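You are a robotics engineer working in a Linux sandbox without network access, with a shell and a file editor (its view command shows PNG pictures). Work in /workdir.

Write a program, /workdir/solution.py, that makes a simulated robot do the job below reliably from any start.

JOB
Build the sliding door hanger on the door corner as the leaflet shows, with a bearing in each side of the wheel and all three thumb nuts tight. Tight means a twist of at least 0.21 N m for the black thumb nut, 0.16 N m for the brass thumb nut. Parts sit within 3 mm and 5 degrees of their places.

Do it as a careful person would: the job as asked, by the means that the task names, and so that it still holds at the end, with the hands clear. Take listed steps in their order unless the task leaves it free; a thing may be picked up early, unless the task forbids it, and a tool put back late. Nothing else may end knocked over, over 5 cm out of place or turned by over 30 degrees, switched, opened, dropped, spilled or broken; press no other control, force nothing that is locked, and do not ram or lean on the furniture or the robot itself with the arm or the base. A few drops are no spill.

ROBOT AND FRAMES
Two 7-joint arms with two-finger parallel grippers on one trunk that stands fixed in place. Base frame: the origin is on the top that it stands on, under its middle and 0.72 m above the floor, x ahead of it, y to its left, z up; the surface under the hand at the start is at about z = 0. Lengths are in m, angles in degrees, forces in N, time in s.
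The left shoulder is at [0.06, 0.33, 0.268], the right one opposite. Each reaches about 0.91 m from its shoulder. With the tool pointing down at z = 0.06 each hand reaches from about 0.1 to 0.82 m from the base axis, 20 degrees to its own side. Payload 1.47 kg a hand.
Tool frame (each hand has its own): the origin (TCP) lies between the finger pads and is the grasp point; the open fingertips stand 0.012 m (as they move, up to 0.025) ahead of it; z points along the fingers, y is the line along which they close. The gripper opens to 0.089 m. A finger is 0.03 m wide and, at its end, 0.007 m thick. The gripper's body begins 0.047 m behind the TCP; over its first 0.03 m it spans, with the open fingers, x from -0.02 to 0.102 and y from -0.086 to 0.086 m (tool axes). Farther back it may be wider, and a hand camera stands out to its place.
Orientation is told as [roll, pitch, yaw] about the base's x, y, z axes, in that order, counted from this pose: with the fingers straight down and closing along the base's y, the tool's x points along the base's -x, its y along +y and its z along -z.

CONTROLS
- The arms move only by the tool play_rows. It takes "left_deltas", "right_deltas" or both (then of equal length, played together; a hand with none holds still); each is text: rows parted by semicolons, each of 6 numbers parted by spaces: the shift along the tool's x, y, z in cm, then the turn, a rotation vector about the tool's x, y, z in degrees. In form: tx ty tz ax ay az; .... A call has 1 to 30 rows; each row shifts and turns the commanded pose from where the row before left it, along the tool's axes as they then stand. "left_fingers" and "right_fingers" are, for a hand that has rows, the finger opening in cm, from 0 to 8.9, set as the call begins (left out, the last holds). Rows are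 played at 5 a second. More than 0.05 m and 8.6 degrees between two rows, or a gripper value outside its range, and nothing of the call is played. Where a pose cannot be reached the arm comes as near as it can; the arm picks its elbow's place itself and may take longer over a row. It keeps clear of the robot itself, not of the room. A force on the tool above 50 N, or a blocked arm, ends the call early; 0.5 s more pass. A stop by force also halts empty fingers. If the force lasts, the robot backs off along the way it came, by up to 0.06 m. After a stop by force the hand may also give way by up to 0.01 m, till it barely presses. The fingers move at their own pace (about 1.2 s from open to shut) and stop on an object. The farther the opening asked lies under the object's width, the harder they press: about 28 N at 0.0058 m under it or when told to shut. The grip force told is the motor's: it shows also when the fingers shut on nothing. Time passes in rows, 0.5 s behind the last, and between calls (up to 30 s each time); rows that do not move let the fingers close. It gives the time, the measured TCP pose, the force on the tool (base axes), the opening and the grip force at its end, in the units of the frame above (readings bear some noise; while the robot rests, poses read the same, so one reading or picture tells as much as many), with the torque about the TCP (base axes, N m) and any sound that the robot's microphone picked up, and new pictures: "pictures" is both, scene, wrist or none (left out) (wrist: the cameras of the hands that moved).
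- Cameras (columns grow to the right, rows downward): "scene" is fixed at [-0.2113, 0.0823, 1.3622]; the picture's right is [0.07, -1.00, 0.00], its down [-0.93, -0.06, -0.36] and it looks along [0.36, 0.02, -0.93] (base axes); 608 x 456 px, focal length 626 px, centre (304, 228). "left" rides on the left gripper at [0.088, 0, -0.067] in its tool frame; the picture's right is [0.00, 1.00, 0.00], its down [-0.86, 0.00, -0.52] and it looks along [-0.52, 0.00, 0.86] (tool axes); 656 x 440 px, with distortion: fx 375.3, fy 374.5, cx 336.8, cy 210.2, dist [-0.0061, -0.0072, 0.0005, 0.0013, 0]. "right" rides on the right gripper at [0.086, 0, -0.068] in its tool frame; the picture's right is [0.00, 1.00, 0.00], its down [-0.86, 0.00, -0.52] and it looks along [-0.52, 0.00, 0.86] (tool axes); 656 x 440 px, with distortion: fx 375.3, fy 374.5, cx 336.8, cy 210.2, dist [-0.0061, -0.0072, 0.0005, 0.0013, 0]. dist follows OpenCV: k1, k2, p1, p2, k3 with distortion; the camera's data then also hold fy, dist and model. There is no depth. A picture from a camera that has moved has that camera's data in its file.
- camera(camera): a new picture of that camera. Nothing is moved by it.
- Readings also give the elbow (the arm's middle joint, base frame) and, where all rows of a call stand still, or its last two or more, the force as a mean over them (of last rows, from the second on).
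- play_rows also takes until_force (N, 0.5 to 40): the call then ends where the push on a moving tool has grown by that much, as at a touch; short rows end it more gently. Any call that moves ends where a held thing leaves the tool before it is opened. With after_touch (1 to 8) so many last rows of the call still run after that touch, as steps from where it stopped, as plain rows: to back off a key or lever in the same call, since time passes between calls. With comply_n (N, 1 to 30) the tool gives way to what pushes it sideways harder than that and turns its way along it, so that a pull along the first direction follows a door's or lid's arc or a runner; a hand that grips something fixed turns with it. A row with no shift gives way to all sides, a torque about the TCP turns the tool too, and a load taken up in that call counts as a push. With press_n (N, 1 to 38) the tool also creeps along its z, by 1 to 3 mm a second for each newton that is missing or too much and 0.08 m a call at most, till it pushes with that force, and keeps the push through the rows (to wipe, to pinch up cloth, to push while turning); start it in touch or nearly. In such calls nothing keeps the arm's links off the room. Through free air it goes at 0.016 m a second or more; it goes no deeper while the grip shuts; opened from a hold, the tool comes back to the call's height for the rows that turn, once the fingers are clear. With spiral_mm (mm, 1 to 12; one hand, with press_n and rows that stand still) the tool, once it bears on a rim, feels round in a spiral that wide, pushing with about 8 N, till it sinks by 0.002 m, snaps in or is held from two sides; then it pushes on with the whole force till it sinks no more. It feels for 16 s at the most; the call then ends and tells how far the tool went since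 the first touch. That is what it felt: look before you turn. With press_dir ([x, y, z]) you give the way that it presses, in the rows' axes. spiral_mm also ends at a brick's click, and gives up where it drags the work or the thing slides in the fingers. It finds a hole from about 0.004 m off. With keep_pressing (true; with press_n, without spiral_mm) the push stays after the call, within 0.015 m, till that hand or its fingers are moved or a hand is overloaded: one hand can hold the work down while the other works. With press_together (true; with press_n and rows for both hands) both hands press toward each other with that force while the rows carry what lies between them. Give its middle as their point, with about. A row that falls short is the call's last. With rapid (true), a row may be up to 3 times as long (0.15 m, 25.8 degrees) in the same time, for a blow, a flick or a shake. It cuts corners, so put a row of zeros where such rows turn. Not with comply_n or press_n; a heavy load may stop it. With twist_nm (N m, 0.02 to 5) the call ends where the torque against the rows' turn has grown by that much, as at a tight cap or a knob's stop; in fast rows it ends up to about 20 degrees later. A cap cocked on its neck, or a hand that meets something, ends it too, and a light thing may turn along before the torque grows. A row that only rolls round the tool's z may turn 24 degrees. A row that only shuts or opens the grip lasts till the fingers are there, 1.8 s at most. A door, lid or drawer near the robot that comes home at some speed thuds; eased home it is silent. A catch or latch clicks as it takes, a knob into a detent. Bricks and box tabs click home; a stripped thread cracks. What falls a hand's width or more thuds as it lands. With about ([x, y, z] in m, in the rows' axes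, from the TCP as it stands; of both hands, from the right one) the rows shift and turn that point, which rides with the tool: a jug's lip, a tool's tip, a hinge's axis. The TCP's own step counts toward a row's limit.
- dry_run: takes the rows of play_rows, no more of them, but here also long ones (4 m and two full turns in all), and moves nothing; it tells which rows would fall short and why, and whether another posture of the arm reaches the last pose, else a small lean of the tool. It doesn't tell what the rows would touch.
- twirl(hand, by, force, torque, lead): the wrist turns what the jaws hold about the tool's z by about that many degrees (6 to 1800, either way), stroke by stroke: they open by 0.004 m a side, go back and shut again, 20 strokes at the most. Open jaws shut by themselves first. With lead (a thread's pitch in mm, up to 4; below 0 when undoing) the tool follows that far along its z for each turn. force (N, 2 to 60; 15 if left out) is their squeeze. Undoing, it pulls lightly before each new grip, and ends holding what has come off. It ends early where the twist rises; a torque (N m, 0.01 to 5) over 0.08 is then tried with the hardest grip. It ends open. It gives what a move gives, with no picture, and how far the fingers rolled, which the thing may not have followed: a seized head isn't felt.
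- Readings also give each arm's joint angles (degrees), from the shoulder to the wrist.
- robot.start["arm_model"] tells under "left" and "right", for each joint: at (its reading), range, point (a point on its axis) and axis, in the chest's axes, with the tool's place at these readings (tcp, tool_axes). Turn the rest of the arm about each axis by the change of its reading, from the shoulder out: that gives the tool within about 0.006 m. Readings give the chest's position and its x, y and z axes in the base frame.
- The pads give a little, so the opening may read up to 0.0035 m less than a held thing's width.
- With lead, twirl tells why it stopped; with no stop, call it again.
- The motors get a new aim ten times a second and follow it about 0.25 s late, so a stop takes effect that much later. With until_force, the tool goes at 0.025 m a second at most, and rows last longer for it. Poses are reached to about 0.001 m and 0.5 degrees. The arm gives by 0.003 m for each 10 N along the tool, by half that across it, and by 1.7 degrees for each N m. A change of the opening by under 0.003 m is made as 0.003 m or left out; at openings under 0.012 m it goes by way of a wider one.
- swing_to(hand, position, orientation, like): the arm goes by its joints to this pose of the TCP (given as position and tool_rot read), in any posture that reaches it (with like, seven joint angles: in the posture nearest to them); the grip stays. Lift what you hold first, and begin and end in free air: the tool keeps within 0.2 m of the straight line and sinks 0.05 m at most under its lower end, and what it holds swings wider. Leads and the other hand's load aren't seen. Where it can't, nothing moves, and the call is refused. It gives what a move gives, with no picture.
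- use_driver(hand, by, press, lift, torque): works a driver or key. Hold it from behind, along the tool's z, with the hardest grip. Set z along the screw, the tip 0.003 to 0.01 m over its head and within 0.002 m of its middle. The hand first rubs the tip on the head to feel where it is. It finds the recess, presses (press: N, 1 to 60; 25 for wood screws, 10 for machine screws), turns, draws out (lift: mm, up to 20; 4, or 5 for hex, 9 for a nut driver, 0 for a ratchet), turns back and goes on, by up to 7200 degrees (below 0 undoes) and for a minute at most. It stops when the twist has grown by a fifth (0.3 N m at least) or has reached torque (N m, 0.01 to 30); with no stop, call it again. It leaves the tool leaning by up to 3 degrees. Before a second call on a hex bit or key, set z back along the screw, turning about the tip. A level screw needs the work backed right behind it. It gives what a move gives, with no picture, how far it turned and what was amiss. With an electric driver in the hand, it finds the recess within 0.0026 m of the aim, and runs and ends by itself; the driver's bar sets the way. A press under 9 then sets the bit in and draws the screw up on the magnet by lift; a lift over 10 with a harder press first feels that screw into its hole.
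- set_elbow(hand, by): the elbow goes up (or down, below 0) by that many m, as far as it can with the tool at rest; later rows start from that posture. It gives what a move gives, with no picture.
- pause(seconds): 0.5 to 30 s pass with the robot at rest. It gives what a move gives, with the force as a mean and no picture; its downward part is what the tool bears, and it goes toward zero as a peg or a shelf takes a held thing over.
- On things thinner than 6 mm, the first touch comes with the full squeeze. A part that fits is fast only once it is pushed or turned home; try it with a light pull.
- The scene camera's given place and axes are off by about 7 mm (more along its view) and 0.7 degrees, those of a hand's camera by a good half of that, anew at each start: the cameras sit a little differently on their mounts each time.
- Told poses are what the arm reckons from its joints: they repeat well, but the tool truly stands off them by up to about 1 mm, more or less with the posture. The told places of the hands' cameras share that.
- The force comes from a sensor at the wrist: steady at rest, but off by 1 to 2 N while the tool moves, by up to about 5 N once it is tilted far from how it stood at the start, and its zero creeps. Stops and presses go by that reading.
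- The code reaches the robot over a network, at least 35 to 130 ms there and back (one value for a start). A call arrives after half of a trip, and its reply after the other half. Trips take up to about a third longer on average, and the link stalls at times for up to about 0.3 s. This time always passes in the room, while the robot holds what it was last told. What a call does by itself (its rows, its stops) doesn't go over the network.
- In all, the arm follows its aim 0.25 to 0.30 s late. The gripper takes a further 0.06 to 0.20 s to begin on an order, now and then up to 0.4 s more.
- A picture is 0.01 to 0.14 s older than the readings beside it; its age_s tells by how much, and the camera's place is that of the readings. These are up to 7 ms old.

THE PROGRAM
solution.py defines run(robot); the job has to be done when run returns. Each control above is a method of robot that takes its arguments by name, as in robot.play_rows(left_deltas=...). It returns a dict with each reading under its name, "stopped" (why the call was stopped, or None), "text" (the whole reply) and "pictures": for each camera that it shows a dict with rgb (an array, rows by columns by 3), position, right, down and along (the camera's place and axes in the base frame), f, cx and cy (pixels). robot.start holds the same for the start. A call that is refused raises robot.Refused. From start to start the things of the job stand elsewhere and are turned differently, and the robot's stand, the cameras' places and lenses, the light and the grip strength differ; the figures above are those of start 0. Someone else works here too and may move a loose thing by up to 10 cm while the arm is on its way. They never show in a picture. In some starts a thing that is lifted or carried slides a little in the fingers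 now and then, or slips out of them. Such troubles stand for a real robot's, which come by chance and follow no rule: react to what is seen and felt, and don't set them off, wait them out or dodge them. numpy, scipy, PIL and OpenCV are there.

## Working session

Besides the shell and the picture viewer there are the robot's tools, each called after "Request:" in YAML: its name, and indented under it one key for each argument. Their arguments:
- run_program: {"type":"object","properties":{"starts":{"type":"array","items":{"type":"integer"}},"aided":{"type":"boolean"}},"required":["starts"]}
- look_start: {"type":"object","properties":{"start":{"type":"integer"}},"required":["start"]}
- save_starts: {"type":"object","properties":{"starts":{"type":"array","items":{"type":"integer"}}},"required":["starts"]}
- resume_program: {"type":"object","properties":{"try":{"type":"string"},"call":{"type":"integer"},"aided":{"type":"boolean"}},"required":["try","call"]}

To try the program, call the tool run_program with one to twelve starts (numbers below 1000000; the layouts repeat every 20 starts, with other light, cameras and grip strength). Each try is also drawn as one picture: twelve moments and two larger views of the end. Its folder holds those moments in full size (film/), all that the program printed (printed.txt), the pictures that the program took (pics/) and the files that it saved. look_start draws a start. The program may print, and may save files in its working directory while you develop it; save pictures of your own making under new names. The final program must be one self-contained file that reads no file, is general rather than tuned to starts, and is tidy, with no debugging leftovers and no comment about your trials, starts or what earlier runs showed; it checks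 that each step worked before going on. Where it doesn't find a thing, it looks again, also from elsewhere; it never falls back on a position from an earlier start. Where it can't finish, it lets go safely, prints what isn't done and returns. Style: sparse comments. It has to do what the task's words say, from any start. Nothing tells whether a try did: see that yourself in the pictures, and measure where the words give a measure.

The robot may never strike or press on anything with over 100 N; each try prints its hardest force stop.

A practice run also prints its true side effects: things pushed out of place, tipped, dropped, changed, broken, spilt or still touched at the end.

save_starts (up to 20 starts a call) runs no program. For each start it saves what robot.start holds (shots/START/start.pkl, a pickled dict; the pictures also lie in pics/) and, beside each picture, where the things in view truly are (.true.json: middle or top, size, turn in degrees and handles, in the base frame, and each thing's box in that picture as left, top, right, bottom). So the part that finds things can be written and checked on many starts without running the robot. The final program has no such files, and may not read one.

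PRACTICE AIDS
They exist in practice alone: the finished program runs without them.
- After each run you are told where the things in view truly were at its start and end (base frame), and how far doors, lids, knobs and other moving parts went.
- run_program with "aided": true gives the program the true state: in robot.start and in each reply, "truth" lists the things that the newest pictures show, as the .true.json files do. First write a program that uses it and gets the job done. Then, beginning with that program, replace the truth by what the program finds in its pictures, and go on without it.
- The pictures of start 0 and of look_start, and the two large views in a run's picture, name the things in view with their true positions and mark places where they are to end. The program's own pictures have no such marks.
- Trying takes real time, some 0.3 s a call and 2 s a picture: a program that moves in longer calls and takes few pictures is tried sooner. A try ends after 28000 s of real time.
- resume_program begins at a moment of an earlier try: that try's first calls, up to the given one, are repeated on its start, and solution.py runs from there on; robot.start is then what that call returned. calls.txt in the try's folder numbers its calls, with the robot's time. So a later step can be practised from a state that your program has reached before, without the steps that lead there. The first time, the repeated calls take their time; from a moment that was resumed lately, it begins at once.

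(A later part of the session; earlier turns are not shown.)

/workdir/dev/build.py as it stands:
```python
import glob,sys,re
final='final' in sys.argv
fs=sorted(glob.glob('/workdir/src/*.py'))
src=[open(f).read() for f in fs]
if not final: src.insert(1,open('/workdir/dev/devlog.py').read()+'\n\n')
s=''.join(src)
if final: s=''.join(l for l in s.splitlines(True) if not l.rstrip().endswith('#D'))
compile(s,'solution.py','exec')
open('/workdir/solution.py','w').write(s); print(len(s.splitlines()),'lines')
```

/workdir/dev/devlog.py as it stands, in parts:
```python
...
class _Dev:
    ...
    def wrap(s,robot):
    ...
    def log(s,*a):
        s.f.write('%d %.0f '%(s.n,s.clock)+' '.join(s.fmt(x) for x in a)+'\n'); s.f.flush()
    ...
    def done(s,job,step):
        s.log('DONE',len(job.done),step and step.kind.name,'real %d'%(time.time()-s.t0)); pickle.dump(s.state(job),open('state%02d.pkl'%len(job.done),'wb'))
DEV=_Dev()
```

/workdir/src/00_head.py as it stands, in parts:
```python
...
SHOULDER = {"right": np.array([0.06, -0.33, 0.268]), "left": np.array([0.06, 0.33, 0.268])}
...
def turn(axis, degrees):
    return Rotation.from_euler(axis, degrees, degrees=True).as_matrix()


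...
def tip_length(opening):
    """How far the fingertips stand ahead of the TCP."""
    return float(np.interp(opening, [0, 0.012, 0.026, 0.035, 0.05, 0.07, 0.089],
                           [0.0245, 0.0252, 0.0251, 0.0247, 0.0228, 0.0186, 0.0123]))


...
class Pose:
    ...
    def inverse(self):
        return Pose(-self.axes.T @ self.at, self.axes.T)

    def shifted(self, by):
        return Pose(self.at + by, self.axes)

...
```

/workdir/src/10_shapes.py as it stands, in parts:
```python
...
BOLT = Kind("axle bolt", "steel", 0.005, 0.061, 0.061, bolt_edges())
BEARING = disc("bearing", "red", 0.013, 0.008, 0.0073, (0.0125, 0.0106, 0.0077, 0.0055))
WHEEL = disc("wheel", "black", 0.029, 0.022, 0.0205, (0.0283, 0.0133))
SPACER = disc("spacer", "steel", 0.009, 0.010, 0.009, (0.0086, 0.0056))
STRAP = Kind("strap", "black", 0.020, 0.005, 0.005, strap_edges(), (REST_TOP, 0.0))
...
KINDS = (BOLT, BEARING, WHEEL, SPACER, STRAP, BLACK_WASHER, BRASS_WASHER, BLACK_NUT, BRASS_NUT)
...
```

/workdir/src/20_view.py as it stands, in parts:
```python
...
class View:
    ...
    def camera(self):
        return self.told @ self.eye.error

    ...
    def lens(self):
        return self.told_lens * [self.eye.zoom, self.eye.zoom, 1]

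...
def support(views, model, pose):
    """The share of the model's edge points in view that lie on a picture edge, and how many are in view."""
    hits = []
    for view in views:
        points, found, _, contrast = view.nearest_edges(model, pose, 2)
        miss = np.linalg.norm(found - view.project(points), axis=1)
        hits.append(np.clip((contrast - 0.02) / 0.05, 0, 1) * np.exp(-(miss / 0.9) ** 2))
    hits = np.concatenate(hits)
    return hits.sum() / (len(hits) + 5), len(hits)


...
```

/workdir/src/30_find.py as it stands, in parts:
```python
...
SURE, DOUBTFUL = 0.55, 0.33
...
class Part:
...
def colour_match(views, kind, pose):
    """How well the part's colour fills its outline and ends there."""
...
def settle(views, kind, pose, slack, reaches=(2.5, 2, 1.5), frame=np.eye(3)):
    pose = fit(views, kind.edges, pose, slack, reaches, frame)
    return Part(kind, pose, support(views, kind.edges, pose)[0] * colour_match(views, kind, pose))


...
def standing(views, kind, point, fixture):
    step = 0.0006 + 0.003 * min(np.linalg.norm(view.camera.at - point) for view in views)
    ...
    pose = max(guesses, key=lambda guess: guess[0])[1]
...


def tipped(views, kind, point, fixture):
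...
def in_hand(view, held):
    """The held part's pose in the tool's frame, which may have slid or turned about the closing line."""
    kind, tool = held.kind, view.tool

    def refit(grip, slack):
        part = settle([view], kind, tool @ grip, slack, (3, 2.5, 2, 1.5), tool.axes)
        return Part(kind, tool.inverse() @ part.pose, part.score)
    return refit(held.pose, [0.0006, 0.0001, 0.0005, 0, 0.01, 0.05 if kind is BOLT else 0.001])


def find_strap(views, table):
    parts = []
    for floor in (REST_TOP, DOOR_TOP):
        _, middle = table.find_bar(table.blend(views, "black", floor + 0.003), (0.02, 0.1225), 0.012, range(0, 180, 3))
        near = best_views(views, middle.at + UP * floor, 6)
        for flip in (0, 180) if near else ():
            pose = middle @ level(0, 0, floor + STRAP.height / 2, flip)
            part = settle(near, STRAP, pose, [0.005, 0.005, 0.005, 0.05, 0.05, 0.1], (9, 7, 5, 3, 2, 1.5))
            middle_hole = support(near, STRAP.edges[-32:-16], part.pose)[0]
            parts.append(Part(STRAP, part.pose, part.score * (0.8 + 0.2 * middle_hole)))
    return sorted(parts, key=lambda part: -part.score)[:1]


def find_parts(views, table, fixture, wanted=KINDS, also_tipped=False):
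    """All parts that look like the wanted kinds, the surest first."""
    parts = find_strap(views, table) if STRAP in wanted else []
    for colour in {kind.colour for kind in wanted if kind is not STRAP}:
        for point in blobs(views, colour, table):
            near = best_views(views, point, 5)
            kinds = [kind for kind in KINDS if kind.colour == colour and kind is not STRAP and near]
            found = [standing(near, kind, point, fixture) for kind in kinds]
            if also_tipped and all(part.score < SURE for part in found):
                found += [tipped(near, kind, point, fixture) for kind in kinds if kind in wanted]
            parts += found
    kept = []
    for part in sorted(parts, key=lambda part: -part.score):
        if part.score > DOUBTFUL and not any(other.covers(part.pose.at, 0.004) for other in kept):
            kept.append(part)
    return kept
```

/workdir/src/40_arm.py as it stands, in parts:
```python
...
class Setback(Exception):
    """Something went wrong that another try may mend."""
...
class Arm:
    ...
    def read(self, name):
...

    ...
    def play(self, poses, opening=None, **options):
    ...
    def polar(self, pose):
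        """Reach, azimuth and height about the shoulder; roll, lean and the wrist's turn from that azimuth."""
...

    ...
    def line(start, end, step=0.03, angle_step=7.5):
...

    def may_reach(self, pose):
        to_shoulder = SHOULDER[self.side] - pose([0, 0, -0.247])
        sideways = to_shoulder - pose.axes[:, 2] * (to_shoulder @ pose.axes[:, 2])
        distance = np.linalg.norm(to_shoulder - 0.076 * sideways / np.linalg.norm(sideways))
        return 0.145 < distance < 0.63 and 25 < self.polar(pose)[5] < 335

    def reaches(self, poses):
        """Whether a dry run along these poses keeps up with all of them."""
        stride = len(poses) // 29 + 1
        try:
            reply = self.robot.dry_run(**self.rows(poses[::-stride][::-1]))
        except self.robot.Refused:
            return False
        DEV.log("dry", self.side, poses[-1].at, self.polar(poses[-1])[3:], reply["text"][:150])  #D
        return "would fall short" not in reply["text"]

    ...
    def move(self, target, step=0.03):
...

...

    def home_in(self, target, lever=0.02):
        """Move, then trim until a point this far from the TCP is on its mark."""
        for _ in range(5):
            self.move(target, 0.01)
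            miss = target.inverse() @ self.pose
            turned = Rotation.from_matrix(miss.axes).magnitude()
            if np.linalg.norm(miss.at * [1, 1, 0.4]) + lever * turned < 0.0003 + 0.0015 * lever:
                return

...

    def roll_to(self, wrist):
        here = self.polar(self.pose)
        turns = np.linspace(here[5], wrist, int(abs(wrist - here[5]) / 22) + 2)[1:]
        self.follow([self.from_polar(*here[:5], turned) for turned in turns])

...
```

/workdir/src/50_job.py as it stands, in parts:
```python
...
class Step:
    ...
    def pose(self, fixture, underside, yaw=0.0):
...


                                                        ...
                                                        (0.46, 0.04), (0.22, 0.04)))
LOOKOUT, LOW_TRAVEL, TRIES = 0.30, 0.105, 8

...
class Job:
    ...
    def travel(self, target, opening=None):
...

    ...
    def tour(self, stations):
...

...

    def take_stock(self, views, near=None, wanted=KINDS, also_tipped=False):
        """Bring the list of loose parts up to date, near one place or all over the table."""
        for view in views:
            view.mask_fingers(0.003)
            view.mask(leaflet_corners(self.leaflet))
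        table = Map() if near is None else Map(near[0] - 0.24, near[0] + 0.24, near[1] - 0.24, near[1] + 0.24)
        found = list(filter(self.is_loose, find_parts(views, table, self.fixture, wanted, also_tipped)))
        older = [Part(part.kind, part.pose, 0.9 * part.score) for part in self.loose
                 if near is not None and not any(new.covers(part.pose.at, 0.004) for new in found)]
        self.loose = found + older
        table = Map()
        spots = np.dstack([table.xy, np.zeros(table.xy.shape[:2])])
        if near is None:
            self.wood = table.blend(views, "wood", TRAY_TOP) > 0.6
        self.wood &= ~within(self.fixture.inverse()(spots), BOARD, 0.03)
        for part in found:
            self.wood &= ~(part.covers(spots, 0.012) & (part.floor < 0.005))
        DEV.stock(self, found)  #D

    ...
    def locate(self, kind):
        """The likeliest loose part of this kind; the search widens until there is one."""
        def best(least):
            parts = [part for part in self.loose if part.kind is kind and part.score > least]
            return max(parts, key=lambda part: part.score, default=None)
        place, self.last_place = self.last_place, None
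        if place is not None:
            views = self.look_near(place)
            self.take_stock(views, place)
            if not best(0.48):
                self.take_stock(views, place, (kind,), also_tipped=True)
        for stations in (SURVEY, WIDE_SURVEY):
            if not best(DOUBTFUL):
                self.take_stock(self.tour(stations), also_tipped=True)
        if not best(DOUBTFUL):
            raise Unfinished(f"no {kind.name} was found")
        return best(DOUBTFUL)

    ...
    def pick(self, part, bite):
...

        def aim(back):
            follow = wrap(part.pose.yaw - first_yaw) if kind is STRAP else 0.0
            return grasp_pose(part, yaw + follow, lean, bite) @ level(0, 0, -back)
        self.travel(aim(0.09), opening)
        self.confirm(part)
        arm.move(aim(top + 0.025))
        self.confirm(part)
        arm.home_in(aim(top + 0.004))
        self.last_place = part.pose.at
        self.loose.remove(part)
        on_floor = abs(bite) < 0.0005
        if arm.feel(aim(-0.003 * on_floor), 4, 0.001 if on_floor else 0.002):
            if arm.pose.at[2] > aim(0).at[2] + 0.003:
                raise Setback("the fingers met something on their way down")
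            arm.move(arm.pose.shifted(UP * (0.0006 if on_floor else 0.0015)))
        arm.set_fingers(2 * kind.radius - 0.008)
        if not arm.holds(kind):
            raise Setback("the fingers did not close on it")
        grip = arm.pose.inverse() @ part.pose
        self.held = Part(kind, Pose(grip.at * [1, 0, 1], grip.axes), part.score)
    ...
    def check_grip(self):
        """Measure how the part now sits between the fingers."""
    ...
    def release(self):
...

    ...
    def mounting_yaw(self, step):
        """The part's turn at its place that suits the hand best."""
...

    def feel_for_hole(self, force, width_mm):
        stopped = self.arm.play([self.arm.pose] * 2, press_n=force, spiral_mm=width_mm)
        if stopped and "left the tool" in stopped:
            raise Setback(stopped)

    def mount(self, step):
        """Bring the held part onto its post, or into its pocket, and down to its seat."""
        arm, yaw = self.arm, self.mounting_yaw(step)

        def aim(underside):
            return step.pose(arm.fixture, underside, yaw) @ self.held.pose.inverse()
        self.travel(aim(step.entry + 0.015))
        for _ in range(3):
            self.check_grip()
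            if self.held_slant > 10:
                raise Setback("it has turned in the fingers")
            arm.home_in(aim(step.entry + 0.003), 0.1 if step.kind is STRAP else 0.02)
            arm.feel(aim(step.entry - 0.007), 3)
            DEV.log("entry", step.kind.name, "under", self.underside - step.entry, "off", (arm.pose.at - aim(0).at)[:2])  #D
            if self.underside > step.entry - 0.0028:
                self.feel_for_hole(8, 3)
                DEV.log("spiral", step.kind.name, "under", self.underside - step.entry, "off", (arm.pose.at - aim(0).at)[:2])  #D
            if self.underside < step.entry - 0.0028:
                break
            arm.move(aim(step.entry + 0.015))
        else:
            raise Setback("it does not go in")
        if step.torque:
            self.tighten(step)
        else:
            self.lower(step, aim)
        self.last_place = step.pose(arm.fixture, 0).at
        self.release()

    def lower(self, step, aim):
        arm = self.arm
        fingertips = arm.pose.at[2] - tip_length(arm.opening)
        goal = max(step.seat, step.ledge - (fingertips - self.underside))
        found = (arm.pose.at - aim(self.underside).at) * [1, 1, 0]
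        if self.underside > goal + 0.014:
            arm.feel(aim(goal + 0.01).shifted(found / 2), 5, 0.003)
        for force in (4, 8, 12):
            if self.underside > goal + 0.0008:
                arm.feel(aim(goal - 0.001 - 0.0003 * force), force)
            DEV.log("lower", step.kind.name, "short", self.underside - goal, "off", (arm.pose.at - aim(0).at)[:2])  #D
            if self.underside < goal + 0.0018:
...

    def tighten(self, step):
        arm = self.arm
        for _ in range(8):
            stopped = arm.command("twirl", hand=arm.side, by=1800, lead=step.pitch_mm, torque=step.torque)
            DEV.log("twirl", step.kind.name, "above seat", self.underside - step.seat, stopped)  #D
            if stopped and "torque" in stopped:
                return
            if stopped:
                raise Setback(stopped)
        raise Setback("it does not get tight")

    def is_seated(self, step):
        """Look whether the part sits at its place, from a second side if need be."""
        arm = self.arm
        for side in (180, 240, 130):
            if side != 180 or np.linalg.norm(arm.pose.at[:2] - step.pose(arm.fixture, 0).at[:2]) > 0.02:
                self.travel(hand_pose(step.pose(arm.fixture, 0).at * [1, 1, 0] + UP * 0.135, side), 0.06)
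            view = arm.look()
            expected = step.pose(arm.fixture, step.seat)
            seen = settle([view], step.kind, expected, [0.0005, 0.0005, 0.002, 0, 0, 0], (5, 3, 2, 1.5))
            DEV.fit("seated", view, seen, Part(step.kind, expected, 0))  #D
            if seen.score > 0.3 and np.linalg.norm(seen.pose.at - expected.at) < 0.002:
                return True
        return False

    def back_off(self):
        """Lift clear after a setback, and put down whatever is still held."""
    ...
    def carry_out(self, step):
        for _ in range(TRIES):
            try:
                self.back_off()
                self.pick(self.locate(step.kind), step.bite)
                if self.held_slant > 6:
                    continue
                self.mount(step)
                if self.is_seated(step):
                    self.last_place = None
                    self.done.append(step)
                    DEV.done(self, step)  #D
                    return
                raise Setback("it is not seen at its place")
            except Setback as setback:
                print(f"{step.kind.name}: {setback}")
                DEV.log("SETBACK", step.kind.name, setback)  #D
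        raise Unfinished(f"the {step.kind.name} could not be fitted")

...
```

```bash
cd /workdir && grep -h 'STOP' runs/013_start10[05]/log.txt | sed -E 's/ j \[[^]]*\]//; s/.right_deltas.: //' | cut -c1-170 | head -20; grep -v ' cmd \| dry \|stock\|grasp' runs/013_start105/log.txt | sed -n 5,42p | cut -c1-120
```

```text
122 164  cmd r play_rows {21, 'until_force': 3} [0.2406 -0.1383 0.0575] [0.1, -7.3, -126.7] F [-0.2, -0.4, 0.4] o 0.0095 20.9 STOP stopped in row 15 (right hand): the for
146 198  cmd r play_rows {11, 'until_force': 3} [0.3991 0.0249 0.0688] [-0.1, 0.9, -146.9] F [0.1, -0.4, 0.1] o 0.0095 21.3 STOP stopped in row 11 (right hand): the force
173 235  cmd r play_rows {13, 'until_force': 4} [0.4005 0.0246 0.0468] [-0.1, -0.1, -179.8] F [-0.2, 0.3, 0.3] o 0.0256 24.2 STOP stopped in row 12 (right hand): the forc
209 293  cmd r play_rows {13, 'until_force': 4} [0.4017 0.0254 0.0481] [0.1, 1.2, 180.0] F [0.3, 0.3, 0.3] o 0.0576 22.2 STOP stopped in row 13 (right hand): the force on
234 329  cmd r play_rows {13, 'until_force': 4} [0.4005 0.0251 0.0675] [0.3, -0.1, 179.9] F [-0.1, 0.3, 0.4] o 0.0259 27.7 STOP stopped in row 13 (right hand): the force 
94 151  cmd l play_rows {'left_deltas': 10, 'until_force': 3} [0.4001 -0.1748 0.0731] [-0.2, 1.4, 149.3] F [-0.4, 0.1, -0.2] o 0.0095 19.3 STOP stopped in row 8 (left han
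124 214  cmd r play_rows {12, 'until_force': 4} [0.4018 -0.1745 0.0470] [-0.2, 0.0, 179.8] F [-0.1, 0.0, 1.1] o 0.0256 27.9 STOP stopped in row 12 (right hand): the force
174 289  cmd r play_rows {12, 'until_force': 4} [0.4043 -0.1746 0.0473] [0.1, 0.3, 179.8] F [0.4, 0.5, 0.8] o 0.0576 27.4 STOP stopped in row 12 (right hand): the force o
212 340  cmd r play_rows {10, 'until_force': 3} [0.4017 -0.1738 0.1012] [-0.1, -0.4, 180.0] F [0.5, 0.2, 0.0] o 0.0259 27.4 STOP stopped in row 8 (right hand): the force 
213 349  cmd r play_rows {2, 'press_n': 8, 'spiral_mm': 3} [0.4000 -0.1782 0.0692] [-1.3, 1.1, -179.9] F [0.5, 1.5, 0.8] o 0.0259 27.5 STOP the right tool went since the 
214 351  cmd r play_rows {6, 'until_force': 4} [0.4009 -0.1755 0.0676] [-0.1, 0.2, -179.9] F [0.1, 0.6, 0.7] o 0.0259 27.3 STOP stopped in row 6 (right hand): the force o
75 125 confirm axle bolt v75 score 0.62 moved [-0.8, 0.3, -0.1] tilt 0.0 err [ 0.6  0.8 -0.5] tilt 0 dyaw 2.1
77 127 confirm axle bolt v77 score 0.59 moved [-0.0, 0.0, -0.2] tilt 0.0 err [ 0.6  0.8 -0.7] tilt 0 dyaw 2.1
86 140 held axle bolt v86 score 0.47 moved [-0.3, -0.0, 0.2] tilt 1.5 err [ 0.2  0.8 -1.2] tilt 1 dyaw 3.2
88 144 held axle bolt v88 score 0.35 moved [-0.0, -0.0, 0.1] tilt 0.2 err [-0.5 -0.1 -1.8] tilt 1 dyaw 1.2
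94 151 entry axle bolt under -0.0026 off [-0.0006 0.0002]
95 168 spiral axle bolt under -0.0081 off [-0.0003 -0.0004]
95 168 lower axle bolt short -0.0031 off [-0.0003 -0.0004]
98 172 seated axle bolt v98 score 0.62 moved [-0.5, 0.5, -1.5] tilt 0.0 err [ 0.1  0.6 -2. ] tilt 0 dyaw -2.0
98 172 DONE 1 axle bolt real 205
103 183 confirm bearing v103 score 0.84 moved [0.0, 0.3, -0.0] tilt 0.0 err [0.6 0.  0.4] tilt 0
105 184 confirm bearing v105 score 0.79 moved [-0.2, 0.1, -0.1] tilt 0.0 err [0.4 0.1 0.3] tilt 0
114 196 held bearing v114 score 0.75 moved [0.1, -0.0, 0.3] tilt 0.2 err [ 0.2 -0.   0.4] tilt 1
116 200 held bearing v116 score 0.81 moved [-0.1, -0.0, 0.1] tilt 0.3 err [ 1.4 -0.2 -0.2] tilt 0
122 208 entry bearing under -0.0069 off [-0.0006 0.0000]
124 214 lower bearing short 0.0003 off [-0.0003 0.0001]
127 217 seated bearing v127 score 0.61 moved [-0.0, 0.4, 0.2] tilt 0.0 err [ 1.5 -0.2 -0.3] tilt 0
127 217 DONE 2 bearing real 251
131 222 confirm wheel v131 score 0.44 moved [0.4, -0.3, 0.3] tilt 0.0 err [ 1.7 -0.4  0.5] tilt 0
133 223 confirm wheel v133 score 0.39 moved [0.1, -0.4, 0.2] tilt 0.0 err [ 1.8 -0.8  0.7] tilt 0
133 223 SETBACK wheel it is not where it was seen
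143 240 confirm wheel v143 score 0.45 moved [1.0, -0.4, 0.3] tilt 0.0 err [ 1.9 -0.3  1.5] tilt 0
145 242 confirm wheel v145 score 0.39 moved [0.1, -0.2, -0.1] tilt 0.0 err [ 2.  -0.5  1.4] tilt 0
145 242 SETBACK wheel it is not where it was seen
155 259 confirm wheel v155 score 0.46 moved [0.9, -0.4, 0.3] tilt 0.0 err [ 1.9 -0.4  1.6] tilt 0
157 261 confirm wheel v157 score 0.42 moved [0.5, -0.3, -0.2] tilt 0.0 err [ 2.4 -0.7  1.4] tilt 0
166 274 held wheel v166 score 0.42 moved [-0.1, 0.0, 0.5] tilt 0.5 err [ 2.3 -0.6  1.3] tilt 1
168 276 held wheel v168 score 0.41 moved [-1.1, -0.1, 0.7] tilt 0.2 err [ 1.4  0.1 -0.5] tilt 0
172 282 entry wheel under -0.0073 off [-0.0000 -0.0002]
174 289 lower wheel short -0.0007 off [0.0009 0.0000]
177 292 seated wheel v177 score 0.40 moved [0.4, -0.0, -0.4] tilt 0.0 err [0.9 0.4 0.1] tilt 0
177 292 DONE 3 wheel real 342
181 297 confirm bearing v181 score 0.79 moved [-0.1, 0.2, 0.1] tilt 0.0 err [1.1 0.3 0.2] tilt 0
183 299 confirm bearing v183 score 0.00 moved [4.0, -3.0, -0.0] tilt 0.0 err [-36.  -38.7   0.2] tilt 0
183 299 SETBACK bearing it is not where it was seen
193 317 confirm bearing v193 score 0.80 moved [-0.0, 0.3, -0.0] tilt 0.0 err [0.8 0.1 0.7] tilt 0
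195 318 confirm bearing v195 score 0.60 moved [-0.0, 0.2, -0.3] tilt 0.0 err [0.8 0.3 0.4] tilt 0
204 330 held bearing v204 score 0.76 moved [-0.4, -0.0, 0.1] tilt 0.2 err [ 0.6  0.2 -0.3] tilt 0
206 333 held bearing v206 score 0.80 moved [0.0, -0.0, -0.0] tilt 0.2 err [1.1 0.5 0.2] tilt 0
```

```bash
cd /workdir && python - <<'E'
def sub(p,pairs):
    s=open(p).read()
    for a,b in pairs:
        assert s.count(a)==1,(p,a,s.count(a))
        s=s.replace(a,b)
    open(p,'w').write(s)
s=open('src/40_arm.py').read()
old=s[s.index('    def home_in'):s.index('    def roll_to')]
sub('src/40_arm.py',[(old,'''    def steer(self, target, point):
        """The target for a fine move: it leaves a small lean alone, since the joints stick, and aims a tool point."""
        axes = self.pose.axes
        if axes[:, 2] @ target.axes[:, 2] < np.cos(np.radians(1.0)):
            return target
        axes = turn("z", self.polar(target)[[1, 5]].sum() - self.polar(self.pose)[[1, 5]].sum()) @ axes
        return Pose(target(point) - axes @ point, axes)

    def feel(self, target, force, step=0.001):
        """Move gently until something pushes back; tells whether it did."""
        stopped = self.play(self.line(self.pose, target, step), until_force=force)
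        if stopped and "left the tool" in stopped:
            raise Setback(stopped)
        return bool(stopped)

    def ease(self, free_force):
        """Give way until the tool bears no more than it did in free air."""
        for _ in range(5):
            load = self.read("force") - free_force
            if np.linalg.norm(load) < 1.8:
                return
            self.play([self.pose.shifted(np.clip(0.0004 * load, -0.003, 0.003))] * 2)

'''),
('''        return 0.145 < distance < 0.63 and 25 < self.polar(pose)[5] < 335''',
'''        from_other_arm = np.linalg.norm((pose.at - SHOULDER[self.side] * [1, -1, 1])[:2])
        return 0.145 < distance < 0.63 and 25 < self.polar(pose)[5] < 335 and from_other_arm > 0.235'''),
('reply["text"][:150]','reply["text"][:110]'),
])
sub('src/20_view.py',[('''        hits.append(np.clip((contrast - 0.02) / 0.05, 0, 1) * np.exp(-(miss / 0.9) ** 2))''',
'''        allowed = np.hypot(0.85, 0.0003 * view.lens[0, 0] / np.linalg.norm(view.camera.at - pose.at))
        hits.append(np.clip((contrast - 0.02) / 0.05, 0, 1) * np.exp(-(miss / allowed) ** 2))''')])
sub('src/30_find.py',[('''    return Part(kind, pose, support(views, kind.edges, pose)[0] * colour_match(views, kind, pose))
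''','''    return Part(kind, pose, support(views, kind.edges, pose)[0])


def with_colour(views, part):
    return Part(part.kind, part.pose, part.score * colour_match(views, part.kind, part.pose))
'''),
('''            parts.append(Part(STRAP, part.pose, part.score * (0.8 + 0.2 * middle_hole)))''','''            parts.append(with_colour(near, Part(STRAP, part.pose, part.score * (0.8 + 0.2 * middle_hole))))'''),
('found = [standing(near, kind, point, fixture) for kind in kinds]','found = [with_colour(near, standing(near, kind, point, fixture)) for kind in kinds]'),
('found += [tipped(near, kind, point, fixture) for kind in kinds if kind in wanted]','found += [with_colour(near, tipped(near, kind, point, fixture)) for kind in kinds if kind is tipped_kind]'),
('wanted=KINDS, also_tipped=False):\n    """All parts that look like the wanted kinds, the surest first."""\n    parts = find_strap(views, table) if STRAP in wanted else []\n    for colour in {kind.colour for kind in wanted if kind is not STRAP}:',
 'tipped_kind=None):\n    """All that looks like a part, the surest first; one kind may also be sought tipped over."""\n    parts = find_strap(views, table)\n    for colour in ("black", "brass", "red", "steel"):'),
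('if also_tipped and all(part.score < SURE for part in found):','if all(part.score < SURE for part in found):'),
('[0.0006, 0.0001, 0.0005, 0, 0.01, 0.05 if kind is BOLT else 0.001]','[0.0005, 0.0001, 0.0001, 0, 0.002, 0.05 if kind is BOLT else 0.001]'),
])
sub('src/10_shapes.py',[('(0.0283, 0.0133)','(0.0286, 0.0139)')])
s=open('src/50_job.py').read()
old_mount=s[s.index('    def feel_for_hole'):s.index('    def tighten')]
sub('src/50_job.py',[
('def take_stock(self, views, near=None, wanted=KINDS, also_tipped=False):','def take_stock(self, views, near=None, tipped_kind=None):'),
('find_parts(views, table, self.fixture, wanted, also_tipped)','find_parts(views, table, self.fixture, tipped_kind)'),
('self.take_stock(views, place, (kind,), also_tipped=True)','self.take_stock(views, place, kind)'),
('self.take_stock(self.tour(stations), also_tipped=True)','self.take_stock(self.tour(stations), tipped_kind=kind)'),
('        arm.home_in(aim(top + 0.004))\n','        arm.move(aim(top + 0.006), 0.004)\n'),
('if arm.feel(aim(-0.003 * on_floor), 4, 0.001 if on_floor else 0.002):','if arm.feel(arm.steer(aim(-0.003 * on_floor), [0, 0, 0.022]), 4, 0.001 if on_floor else 0.0015):'),
(old_mount,'''    def mount(self, step):
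        """Bring the held part onto its post, or into its pocket, and down to its seat."""
        arm, yaw = self.arm, self.mounting_yaw(step)

        def aim(underside, fine=True):
            target = step.pose(arm.fixture, underside, yaw) @ self.held.pose.inverse()
            return arm.steer(target, self.held.pose([0, 0, -step.kind.height / 2])) if fine else target
        self.travel(aim(step.entry + 0.015, fine=False))
        free_force, inside = arm.read("force"), step.entry - 0.003
        for _ in range(3):
            self.check_grip()
            if self.held_slant > 10:
                raise Setback("it has turned in the fingers")
            arm.move(aim(step.entry + 0.004), 0.001)
            DEV.log("above", step.kind.name, "off", arm.pose.at - aim(step.entry + 0.004).at, wrap(arm.pose.yaw - aim(0, False).yaw))  #D
            for force in (3, 6):
                if self.underside > inside:
                    arm.feel(aim(step.entry - 0.008), force)
                    DEV.log("entry", step.kind.name, "under", self.underside - step.entry, "off", (arm.pose.at - aim(0).at)[:2])  #D
            if self.underside > inside:
                self.feel_for_hole(8, 3, free_force)
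                DEV.log("spiral", step.kind.name, "under", self.underside - step.entry, "off", (arm.pose.at - aim(0).at)[:2])  #D
            if self.underside < inside:
                break
            arm.move(aim(step.entry + 0.015))
        else:
            raise Setback("it does not go in")
        self.last_place = step.pose(arm.fixture, 0).at
        if step.torque:
            self.tighten(step)
        else:
            self.lower(step, aim, free_force)
        self.release()

    def feel_for_hole(self, force, width_mm, free_force):
        stopped = self.arm.play([self.arm.pose] * 2, press_n=force, spiral_mm=width_mm)
        if stopped and "left the tool" in stopped:
            raise Setback(stopped)
        self.arm.ease(free_force)

    def lower(self, step, aim, free_force):
        arm = self.arm
        fingertips = arm.pose.at[2] - tip_length(arm.opening)
        goal = max(step.seat, step.ledge - (fingertips - self.underside))
        if self.underside > goal + 0.014:
            arm.feel(aim(goal + 0.01), 5, 0.003)
        for force in (4, 7, 10, 14):
            if self.underside > goal + 0.0008:
                arm.feel(aim(goal - 0.001 - 0.0004 * force), force)
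            DEV.log("lower", step.kind.name, "short", self.underside - goal, "off", (arm.pose.at - aim(0).at)[:2])  #D
            if force > 4 and self.underside > goal + 0.0018:
                self.feel_for_hole(force + 2, 1.5, free_force)
            if self.underside < goal + 0.0018:
                return arm.ease(free_force)
        raise Setback("it sticks above its seat")

'''),
('''                self.back_off()
                self.pick(self.locate(step.kind), step.bite)
                if self.held_slant > 6:
                    continue
                self.mount(step)
                if self.is_seated(step):
                    self.last_place = None
                    self.done.append(step)
                    DEV.done(self, step)  #D
                    return
                raise Setback("it is not seen at its place")
''','''                self.back_off()
                self.pick(self.locate(step.kind), step.bite)
                if self.held_slant > 6:
                    continue
                self.mount(step)
                if self.is_seated(step):
                    self.last_place = None
                    self.done.append(step)
                    DEV.done(self, step)  #D
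                    return
                raise Setback("it is not seen at its place")
'''),
('LOOKOUT, LOW_TRAVEL, TRIES = 0.30, 0.105, 8','LOOKOUT, LOW_TRAVEL, TRIES = 0.30, 0.105, 6'),
('if seen.score > 0.3 and np.linalg.norm(seen.pose.at - expected.at) < 0.002:','if seen.score > 0.15 and np.linalg.norm(seen.pose.at - expected.at) < 0.003:'),
])
E
cat > dev/sum.sh <<'E'
#!/bin/bash
# sum.sh runprefix : one block per start
for d in /workdir/runs/$1*; do echo "== $(basename $d) $(grep DONE $d/log.txt | tail -1)"; grep -h 'SETBACK\|spiral ' $d/log.txt | grep -v ' cmd ' | cut -c1-${2:-130}; done
E
chmod +x dev/sum.sh; python dev/build.py
```

```text
1424 lines
```

Request:
run_program:
  starts: [100,101,103,105,106,107]
  aided: true

```text
start 100: the program ran to its end; ended at 734 s after 418 calls; force stops 0; side effects: none; picture: runs/016_start100/film.png
truly, at the start (base frame, m): axle bolt middle [0.165, -0.184, 0.03], turned -15.0 degrees; ball bearing middle [0.442, -0.113, 0.004], turned 141.0 degrees; ball bearing middle [0.102, 0.029, 0.004], turned 156.0 degrees; grooved wheel middle [0.212, -0.007, 0.011], turned -65.0 degrees; steel spacer middle [0.443, -0.228, 0.005], turned -43.0 degrees; hanger strap middle [0.238, 0.22, 0.021], turned -87.0 degrees; black washer middle [0.357, 0.483, 0.024], turned -83.0 degrees; black washer middle [0.364, 0.424, 0.024], turned -83.0 degrees; brass washer middle [0.372, 0.364, 0.024], turned -83.0 degrees; black thumb nut middle [0.565, 0.332, 0.006], turned -42.0 degrees; black thumb nut middle [0.543, 0.123, 0.006], turned 76.0 degrees; brass thumb nut middle [0.417, 0.397, 0.018], turned -73.0 degrees; washer board middle [0.404, 0.429, 0.014], turned -83.0 degrees; leaflet middle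 [0.677, 0.063, 0.133], turned -90.0 degrees; strap rest middle [0.238, 0.22, 0.009], turned -87.0 degrees; tape measure middle [0.73, 0.6, 0.033], turned -101.0 degrees
truly, at the end (base frame, m): grooved wheel middle [0.4, 0.025, 0.031], turned -126.0 degrees; hanger strap middle [0.238, 0.22, 0.021], turned -87.0 degrees; black washer middle [0.357, 0.483, 0.024], turned -83.0 degrees; black washer middle [0.364, 0.424, 0.024], turned -83.0 degrees; brass washer middle [0.372, 0.364, 0.024], turned -83.0 degrees; black thumb nut middle [0.565, 0.332, 0.006], turned -42.0 degrees; black thumb nut middle [0.543, 0.123, 0.006], turned 76.0 degrees; brass thumb nut middle [0.417, 0.397, 0.018], turned -73.0 degrees; washer board middle [0.404, 0.429, 0.014], turned -83.0 degrees; tape measure middle [0.73, 0.6, 0.033], turned -101.0 degrees; strap rest middle [0.238, 0.22, 0.009], turned -87.0 degrees
strap: no hand can get at it
strap: no hand can get at it
strap: no hand can get at it
strap: no hand can get at it
strap: no hand can get at it
strap: no hand can get at it
Stopped: the strap could not be fitted. Not fitted: strap, brass washer, black washer, black washer, black thumb nut, black thumb nut, brass thumb nut.

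start 101: the program ran to its end; ended at 1418 s after 469 calls; force stops 0; side effects: none; picture: runs/016_start101/film.png
truly, at the start (base frame, m): axle bolt middle [0.193, -0.139, 0.03], turned 144.0 degrees; ball bearing middle [0.374, -0.34, 0.004], turned -151.0 degrees; ball bearing middle [0.337, -0.24, 0.004], turned -112.0 degrees; grooved wheel middle [0.473, -0.254, 0.011], turned -102.0 degrees; steel spacer middle [0.405, -0.252, 0.005], turned 67.0 degrees; hanger strap middle [0.217, 0.048, 0.021], turned -94.0 degrees; black washer middle [0.36, 0.39, 0.024], turned -90.0 degrees; black washer middle [0.36, 0.33, 0.024], turned -90.0 degrees; brass washer middle [0.36, 0.27, 0.024], turned -90.0 degrees; black thumb nut middle [0.228, 0.348, 0.006], turned 165.0 degrees; black thumb nut middle [0.554, 0.413, 0.006], turned 154.0 degrees; brass thumb nut middle [0.294, 0.19, 0.006], turned -159.0 degrees; strap rest middle [0.217, 0.047, 0.009], turned -94.0 degrees; washer board middle [0.4, 0.33, 0.014], turned -90.0 degrees; leaflet middle [0.673, 0.104, 0.133], turned -93.0 degrees
truly, at the end (base frame, m): axle bolt middle [0.4, -0.075, 0.044], turned 87.0 degrees; ball bearing middle [0.4, -0.075, 0.038], turned -155.0 degrees; grooved wheel middle [0.4, -0.075, 0.031], turned -116.0 degrees; hanger strap middle [0.4, 0.023, 0.056], turned -90.0 degrees; black washer middle [0.4, 0.04, 0.059], turned -104.0 degrees; brass washer middle [0.4, -0.075, 0.06], turned -75.0 degrees; black thumb nut middle [0.4, 0.04, 0.067], turned 56.0 degrees; black thumb nut middle [0.4, 0.12, 0.067], turned 116.0 degrees; brass thumb nut middle [0.4, -0.075, 0.067], turned -130.0 degrees; washer board middle [0.4, 0.33, 0.014],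 turned -90.0 degrees; tape measure middle [0.73, 0.5, 0.033], turned -101.0 degrees
brass thumb nut: the grip shut on nothing
Stopped: no brass thumb nut was found. Not fitted: brass thumb nut.

start 103: the program ran to its end; ended at 1048 s after 341 calls; force stops 0; side effects: none; picture: runs/016_start103/film.png
truly, at the start (base frame, m): axle bolt middle [0.335, -0.267, 0.03], turned 98.0 degrees; ball bearing middle [0.137, -0.007, 0.004], turned -78.0 degrees; ball bearing middle [0.491, -0.248, 0.004], turned -68.0 degrees; grooved wheel middle [0.158, -0.166, 0.011], turned 92.0 degrees; steel spacer middle [0.399, -0.414, 0.005], turned 89.0 degrees; hanger strap middle [0.271, -0.064, 0.021], turned -81.0 degrees; black washer middle [0.356, 0.369, 0.024], turned -85.0 degrees; black washer middle [0.361, 0.309, 0.024], turned -85.0 degrees; brass washer middle [0.366, 0.25, 0.024], turned -85.0 degrees; black thumb nut middle [0.18, 0.284, 0.006], turned -131.0 degrees; black thumb nut middle [0.596, 0.229, 0.006], turned 142.0 degrees; brass thumb nut middle [0.365, 0.46, 0.006], turned 43.0 degrees; washer board middle [0.401, 0.313, 0.014], turned -85.0 degrees; strap rest middle [0.271, -0.065, 0.009], turned -81.0 degrees; leaflet middle [0.679, -0.083, 0.133], turned -101.0 degrees
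truly, at the end (base frame, m): axle bolt middle [0.4, -0.075, 0.044], turned 86.0 degrees; grooved wheel middle [0.4, -0.075, 0.031], turned 39.0 degrees; hanger strap middle [0.4, 0.023, 0.056], turned -90.0 degrees; black washer middle [0.4, 0.04, 0.059], turned -104.0 degrees; black washer middle [0.4, 0.12, 0.059], turned -75.0 degrees; brass washer middle [0.4, -0.075, 0.06], turned -74.0 degrees; black thumb nut middle [0.4, 0.04, 0.067], turned -149.0 degrees; black thumb nut middle [0.4, 0.12, 0.067], turned 132.0 degrees; brass thumb nut middle [0.4, -0.075, 0.067], turned 21.0 degrees; washer board middle [0.401, 0.313, 0.014], turned -85.0 degrees; tape measure middle [0.73, 0.5, 0.033], turned -101.0 degrees
The hanger is built and its three thumb nuts are tight.

start 105: the program ran to its end; ended at 1025 s after 333 calls; force stops 0; side effects: none; picture: runs/016_start105/film.png
truly, at the start (base frame, m): axle bolt middle [0.252, -0.309, 0.03], turned -132.0 degrees; ball bearing middle [0.492, -0.422, 0.004], turned -16.0 degrees; ball bearing middle [0.352, -0.566, 0.004], turned -123.0 degrees; grooved wheel middle [0.531, -0.287, 0.011], turned 33.0 degrees; steel spacer middle [0.394, -0.293, 0.005], turned 62.0 degrees; hanger strap middle [0.231, -0.055, 0.021], turned -97.0 degrees; black washer middle [0.377, 0.287, 0.024], turned -87.0 degrees; black washer middle [0.379, 0.227, 0.024], turned -87.0 degrees; brass washer middle [0.382, 0.167, 0.024], turned -87.0 degrees; black thumb nut middle [0.3, 0.263, 0.006], turned -98.0 degrees; black thumb nut middle [0.563, 0.095, 0.006], turned 49.0 degrees; brass thumb nut middle [0.41, 0.405, 0.006], turned -23.0 degrees; washer board middle [0.419, 0.228, 0.014],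 turned -87.0 degrees; strap rest middle [0.231, -0.056, 0.009], turned -97.0 degrees; leaflet middle [0.703, -0.038, 0.133], turned -87.0 degrees
truly, at the end (base frame, m): axle bolt middle [0.4, -0.175, 0.044], turned -154.0 degrees; ball bearing middle [0.4, -0.175, 0.038], turned -12.0 degrees; grooved wheel middle [0.4, -0.175, 0.031], turned 58.0 degrees; hanger strap middle [0.401, -0.077, 0.056], turned -90.0 degrees; black washer middle [0.4, -0.06, 0.059], turned -75.0 degrees; black washer middle [0.399, 0.02, 0.059], turned -75.0 degrees; brass washer middle [0.4, -0.175, 0.06], turned -58.0 degrees; black thumb nut middle [0.4, -0.06, 0.067], turned -96.0 degrees; black thumb nut middle [0.4, 0.02, 0.067], turned -162.0 degrees; brass thumb nut middle [0.4, -0.175, 0.067], turned -37.0 degrees; washer board middle [0.419, 0.228, 0.014], turned -87.0 degrees; spring clamp middle [0.752, -0.538, 0.012], turned -83.0 degrees; tape measure middle [0.73, 0.4, 0.033], turned -101.0 degrees
black thumb nut: it is not where it was seen
The hanger is built and its three thumb nuts are tight.

start 106: the program ran to its end; ended at 1130 s after 393 calls; force stops 0; side effects: none; picture: runs/016_start106/film.png
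truly, at the start (base frame, m): axle bolt middle [0.357, -0.344, 0.03], turned 40.0 degrees; ball bearing middle [0.412, -0.347, 0.004], turned 128.0 degrees; ball bearing middle [0.278, -0.302, 0.004], turned -120.0 degrees; grooved wheel middle [0.356, -0.278, 0.011], turned 179.0 degrees; steel spacer middle [0.463, -0.379, 0.005], turned 73.0 degrees; hanger strap middle [0.164, -0.066, 0.021], turned -67.0 degrees; black thumb nut middle [0.529, 0.279, 0.006], turned 111.0 degrees; brass thumb nut middle [0.386, 0.167, 0.006], turned -106.0 degrees; leaflet middle [0.653, -0.122, 0.133], turned -93.0 degrees; strap rest middle [0.165, -0.067, 0.009], turned -67.0 degrees; washer board middle [0.264, 0.309, 0.014], turned -107.0 degrees
truly, at the end (base frame, m): axle bolt middle [0.35, -0.125, 0.044], turned 27.0 degrees; ball bearing middle [0.35, -0.125, 0.038], turned 128.0 degrees; grooved wheel middle [0.35, -0.125, 0.031], turned 166.0 degrees; hanger strap middle [0.35, -0.027, 0.056], turned -90.0 degrees; black washer middle [0.35, -0.009, 0.059], turned -135.0 degrees; black washer middle [0.351, 0.07, 0.059], turned -98.0 degrees; brass washer middle [0.35, -0.124, 0.06], turned -101.0 degrees; black thumb nut middle [0.35, -0.01, 0.067], turned -44.0 degrees; black thumb nut middle [0.35, 0.07, 0.067], turned 101.0 degrees; brass thumb nut middle [0.35, -0.125, 0.067], turned 162.0 degrees; washer board middle [0.264, 0.309, 0.014], turned -107.0 degrees; tape measure middle [0.68, 0.45, 0.033], turned -101.0 degrees; spring clamp middle [0.702, -0.488, 0.012], turned -83.0 degrees
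The hanger is built and its three thumb nuts are tight.

start 107: the program ran to its end; ended at 1124 s after 346 calls; force stops 0; side effects: none; picture: runs/016_start107/film.png
truly, at the start (base frame, m): ball bearing middle [0.522, -0.106, 0.004], turned 12.0 degrees; ball bearing middle [0.173, 0.102, 0.004], turned 77.0 degrees; grooved wheel middle [0.414, -0.13, 0.011], turned -163.0 degrees; steel spacer middle [0.246, 0.005, 0.005], turned -55.0 degrees; hanger strap middle [0.251, 0.164, 0.021], turned -83.0 degrees; black washer middle [0.376, 0.494, 0.024], turned -91.0 degrees; black washer middle [0.375, 0.434, 0.024], turned -91.0 degrees; brass washer middle [0.374, 0.374, 0.024], turned -91.0 degrees; black thumb nut middle [0.556, 0.334, 0.006], turned 149.0 degrees; black thumb nut middle [0.508, 0.602, 0.006], turned 2.0 degrees; brass thumb nut middle [0.236, 0.393, 0.006], turned -16.0 degrees; leaflet middle [0.711, 0.171, 0.133], turned -93.0 degrees; washer board middle [0.415, 0.434, 0.014], turned -91.0 degrees; strap rest middle [0.251, 0.164, 0.009], turned -83.0 degrees
truly, at the end (base frame, m): axle bolt middle [0.4, 0.025, 0.044], turned -151.0 degrees; grooved wheel middle [0.4, 0.025, 0.031], turned 165.0 degrees; hanger strap middle [0.4, 0.123, 0.056], turned -90.0 degrees; black washer middle [0.4, 0.14, 0.059], turned -121.0 degrees; black washer middle [0.4, 0.22, 0.059], turned -102.0 degrees; brass washer middle [0.4, 0.025, 0.06], turned -102.0 degrees; black thumb nut middle [0.4, 0.22, 0.067], turned -103.0 degrees; black thumb nut middle [0.4, 0.14, 0.067], turned -38.0 degrees; brass thumb nut middle [0.4, 0.025, 0.067], turned -47.0 degrees; washer board middle [0.415, 0.434, 0.014], turned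 -91.0 degrees; tape measure middle [0.73, 0.6, 0.033], turned -101.0 degrees
The hanger is built and its three thumb nuts are tight.
```

```bash
cd /workdir; dev/sum.sh 016 110; grep -h 'twirl' runs/016_start101/log.txt | sed -E 's/ j \[[^]]*\]//' | tail -12| cut -c1-420; grep -h ' twirl ' runs/016_start10[3567]/log.txt | grep -v cmd | grep -v None | cut -c1-110; grep dry runs/016_start100/log.txt | tail -2 | cut -c1-220
```

```text
== 016_start100 185 331 DONE 5 spacer real 520
104 193 spiral axle bolt under -0.0068 off [-0.0001 0.0000]
185 331 SETBACK strap no hand can get at it
231 400 SETBACK strap no hand can get at it
277 476 SETBACK strap no hand can get at it
324 559 SETBACK strap no hand can get at it
370 635 SETBACK strap no hand can get at it
417 718 SETBACK strap no hand can get at it
== 016_start101 310 963 DONE 11 black thumb nut real 1501
218 364 spiral black washer under -0.0065 off [-0.0012 0.0003]
240 405 spiral black washer under -0.0079 off [0.0015 0.0000]
328 1148 SETBACK brass thumb nut the grip shut on nothing
== 016_start103 340 1042 DONE 12 brass thumb nut real 1657
236 412 spiral black washer under -0.0125 off [-0.0054 0.0000]
255 440 spiral black washer under -0.0123 off [-0.0007 0.0001]
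== 016_start105 332 1018 DONE 12 brass thumb nut real 1632
101 176 spiral axle bolt under -0.0060 off [-0.0010 -0.0018]
236 409 spiral black washer under -0.0118 off [-0.0016 -0.0007]
255 440 spiral black washer under -0.0120 off [-0.0009 -0.0002]
284 629 SETBACK black thumb nut it is not where it was seen
== 016_start106 392 1122 DONE 12 brass thumb nut real 1743
270 468 spiral black washer under -0.0094 off [-0.0008 0.0000]
386 962 spiral brass thumb nut under -0.0035 off [-0.0023 0.0014]
== 016_start107 345 1117 DONE 12 brass thumb nut real 1793
104 187 spiral axle bolt under -0.0069 off [0.0000 -0.0006]
259 456 spiral black washer under -0.0101 off [0.0021 -0.0005]
305 886  cmd l twirl {'by': 1800, 'lead': 1.25, 'torque': 0.3} [0.3996 0.1202 0.0870] [1.0, 0.2, 108.2] F [0.1, 0.1, -0.1] o 0.0411 0.2000  fingers rolled: 420.0 | strokes: 7
305 886 twirl black thumb nut above seat -0.0039 None
306 948  cmd l twirl {'by': 1800, 'lead': 1.25, 'torque': 0.3} [0.3995 0.1191 0.0840] [0.2, 0.9, 43.1] F [-0.2, 0.1, 0.2] o 0.0411 0.1000  fingers rolled: 411.0 | strokes: 8
306 948 twirl black thumb nut above seat -0.0069 None
307 960  cmd l twirl {'by': 1800, 'lead': 1.25, 'torque': 0.3} [0.3994 0.1191 0.0839] [0.1, 0.8, 40.3] F [0.1, 0.2, -0.1] o 0.0411 0.1000 STOP fingers rolled: 1.0 | strokes: 2 | stopped: the twist at the wrist rose to the torque asked for
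307 960 twirl black thumb nut above seat -0.0070 the twist at the wrist rose to the torque asked for
326 1055  cmd l twirl {'by': 1800, 'lead': 1.5, 'torque': 0.25} [0.3999 -0.0756 0.0976] [-0.3, 0.1, -60.7] F [0.0, 0.2, 0.0] o 0.0473 0.1000  fingers rolled: 1140.0 | strokes: 7
326 1055 twirl brass thumb nut above seat 0.0075 None
327 1119  cmd l twirl {'by': 1800, 'lead': 1.5, 'torque': 0.25} [0.4000 -0.0749 0.0958] [-0.2, -0.1, -60.5] F [-0.1, 0.2, -0.1] o 0.0473 0.0000  fingers rolled: 900.0 | strokes: 6
327 1119 twirl brass thumb nut above seat 0.0057 None
328 1148  cmd l twirl {'by': 1800, 'lead': 1.5, 'torque': 0.25} [0.3977 -0.0736 0.0974] [-0.3, 0.2, 52.3] F [-0.2, 0.4, 0.4] o 0.0000 22.1 STOP fingers rolled: 109.0 | strokes: 2 | stopped: the grip shut on nothing
328 1148 twirl brass thumb nut above seat 0.0073 the grip shut on nothing
294 662 twirl black thumb nut above seat -0.0015 the twist at the wrist rose to the torque asked for
316 854 twirl black thumb nut above seat -0.0006 the twist at the wrist rose to the torque asked for
337 1039 twirl brass thumb nut above seat 0.0019 the twist at the wrist rose to the torque asked for
276 621 twirl black thumb nut above seat -0.0001 the twist at the wrist rose to the torque asked for
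309 824 twirl black thumb nut above seat 0.0010 the twist at the wrist rose to the torque asked for
329 1014 twirl brass thumb nut above seat -0.0006 the twist at the wrist rose to the torque asked for
346 736 twirl black thumb nut above seat 0.0010 the twist at the wrist rose to the torque asked for
367 924 twirl black thumb nut above seat 0.0003 the twist at the wrist rose to the torque asked for
389 1119 twirl brass thumb nut above seat 0.0056 the twist at the wrist rose to the torque asked for
286 670 twirl black thumb nut above seat 0.0002 the twist at the wrist rose to the torque asked for
306 904 twirl black thumb nut above seat -0.0009 the twist at the wrist rose to the torque asked for
342 1114 twirl brass thumb nut above seat 0.0012 the twist at the wrist rose to the torque asked for
148 267 dry right [0.1024 0.0293 0.0292] [0.0000 0.0000 146.7] every row is in reach
167 299 dry right [0.4437 -0.2273 0.0272] [0.0000 0.0000 175.0] every row is in reach
```

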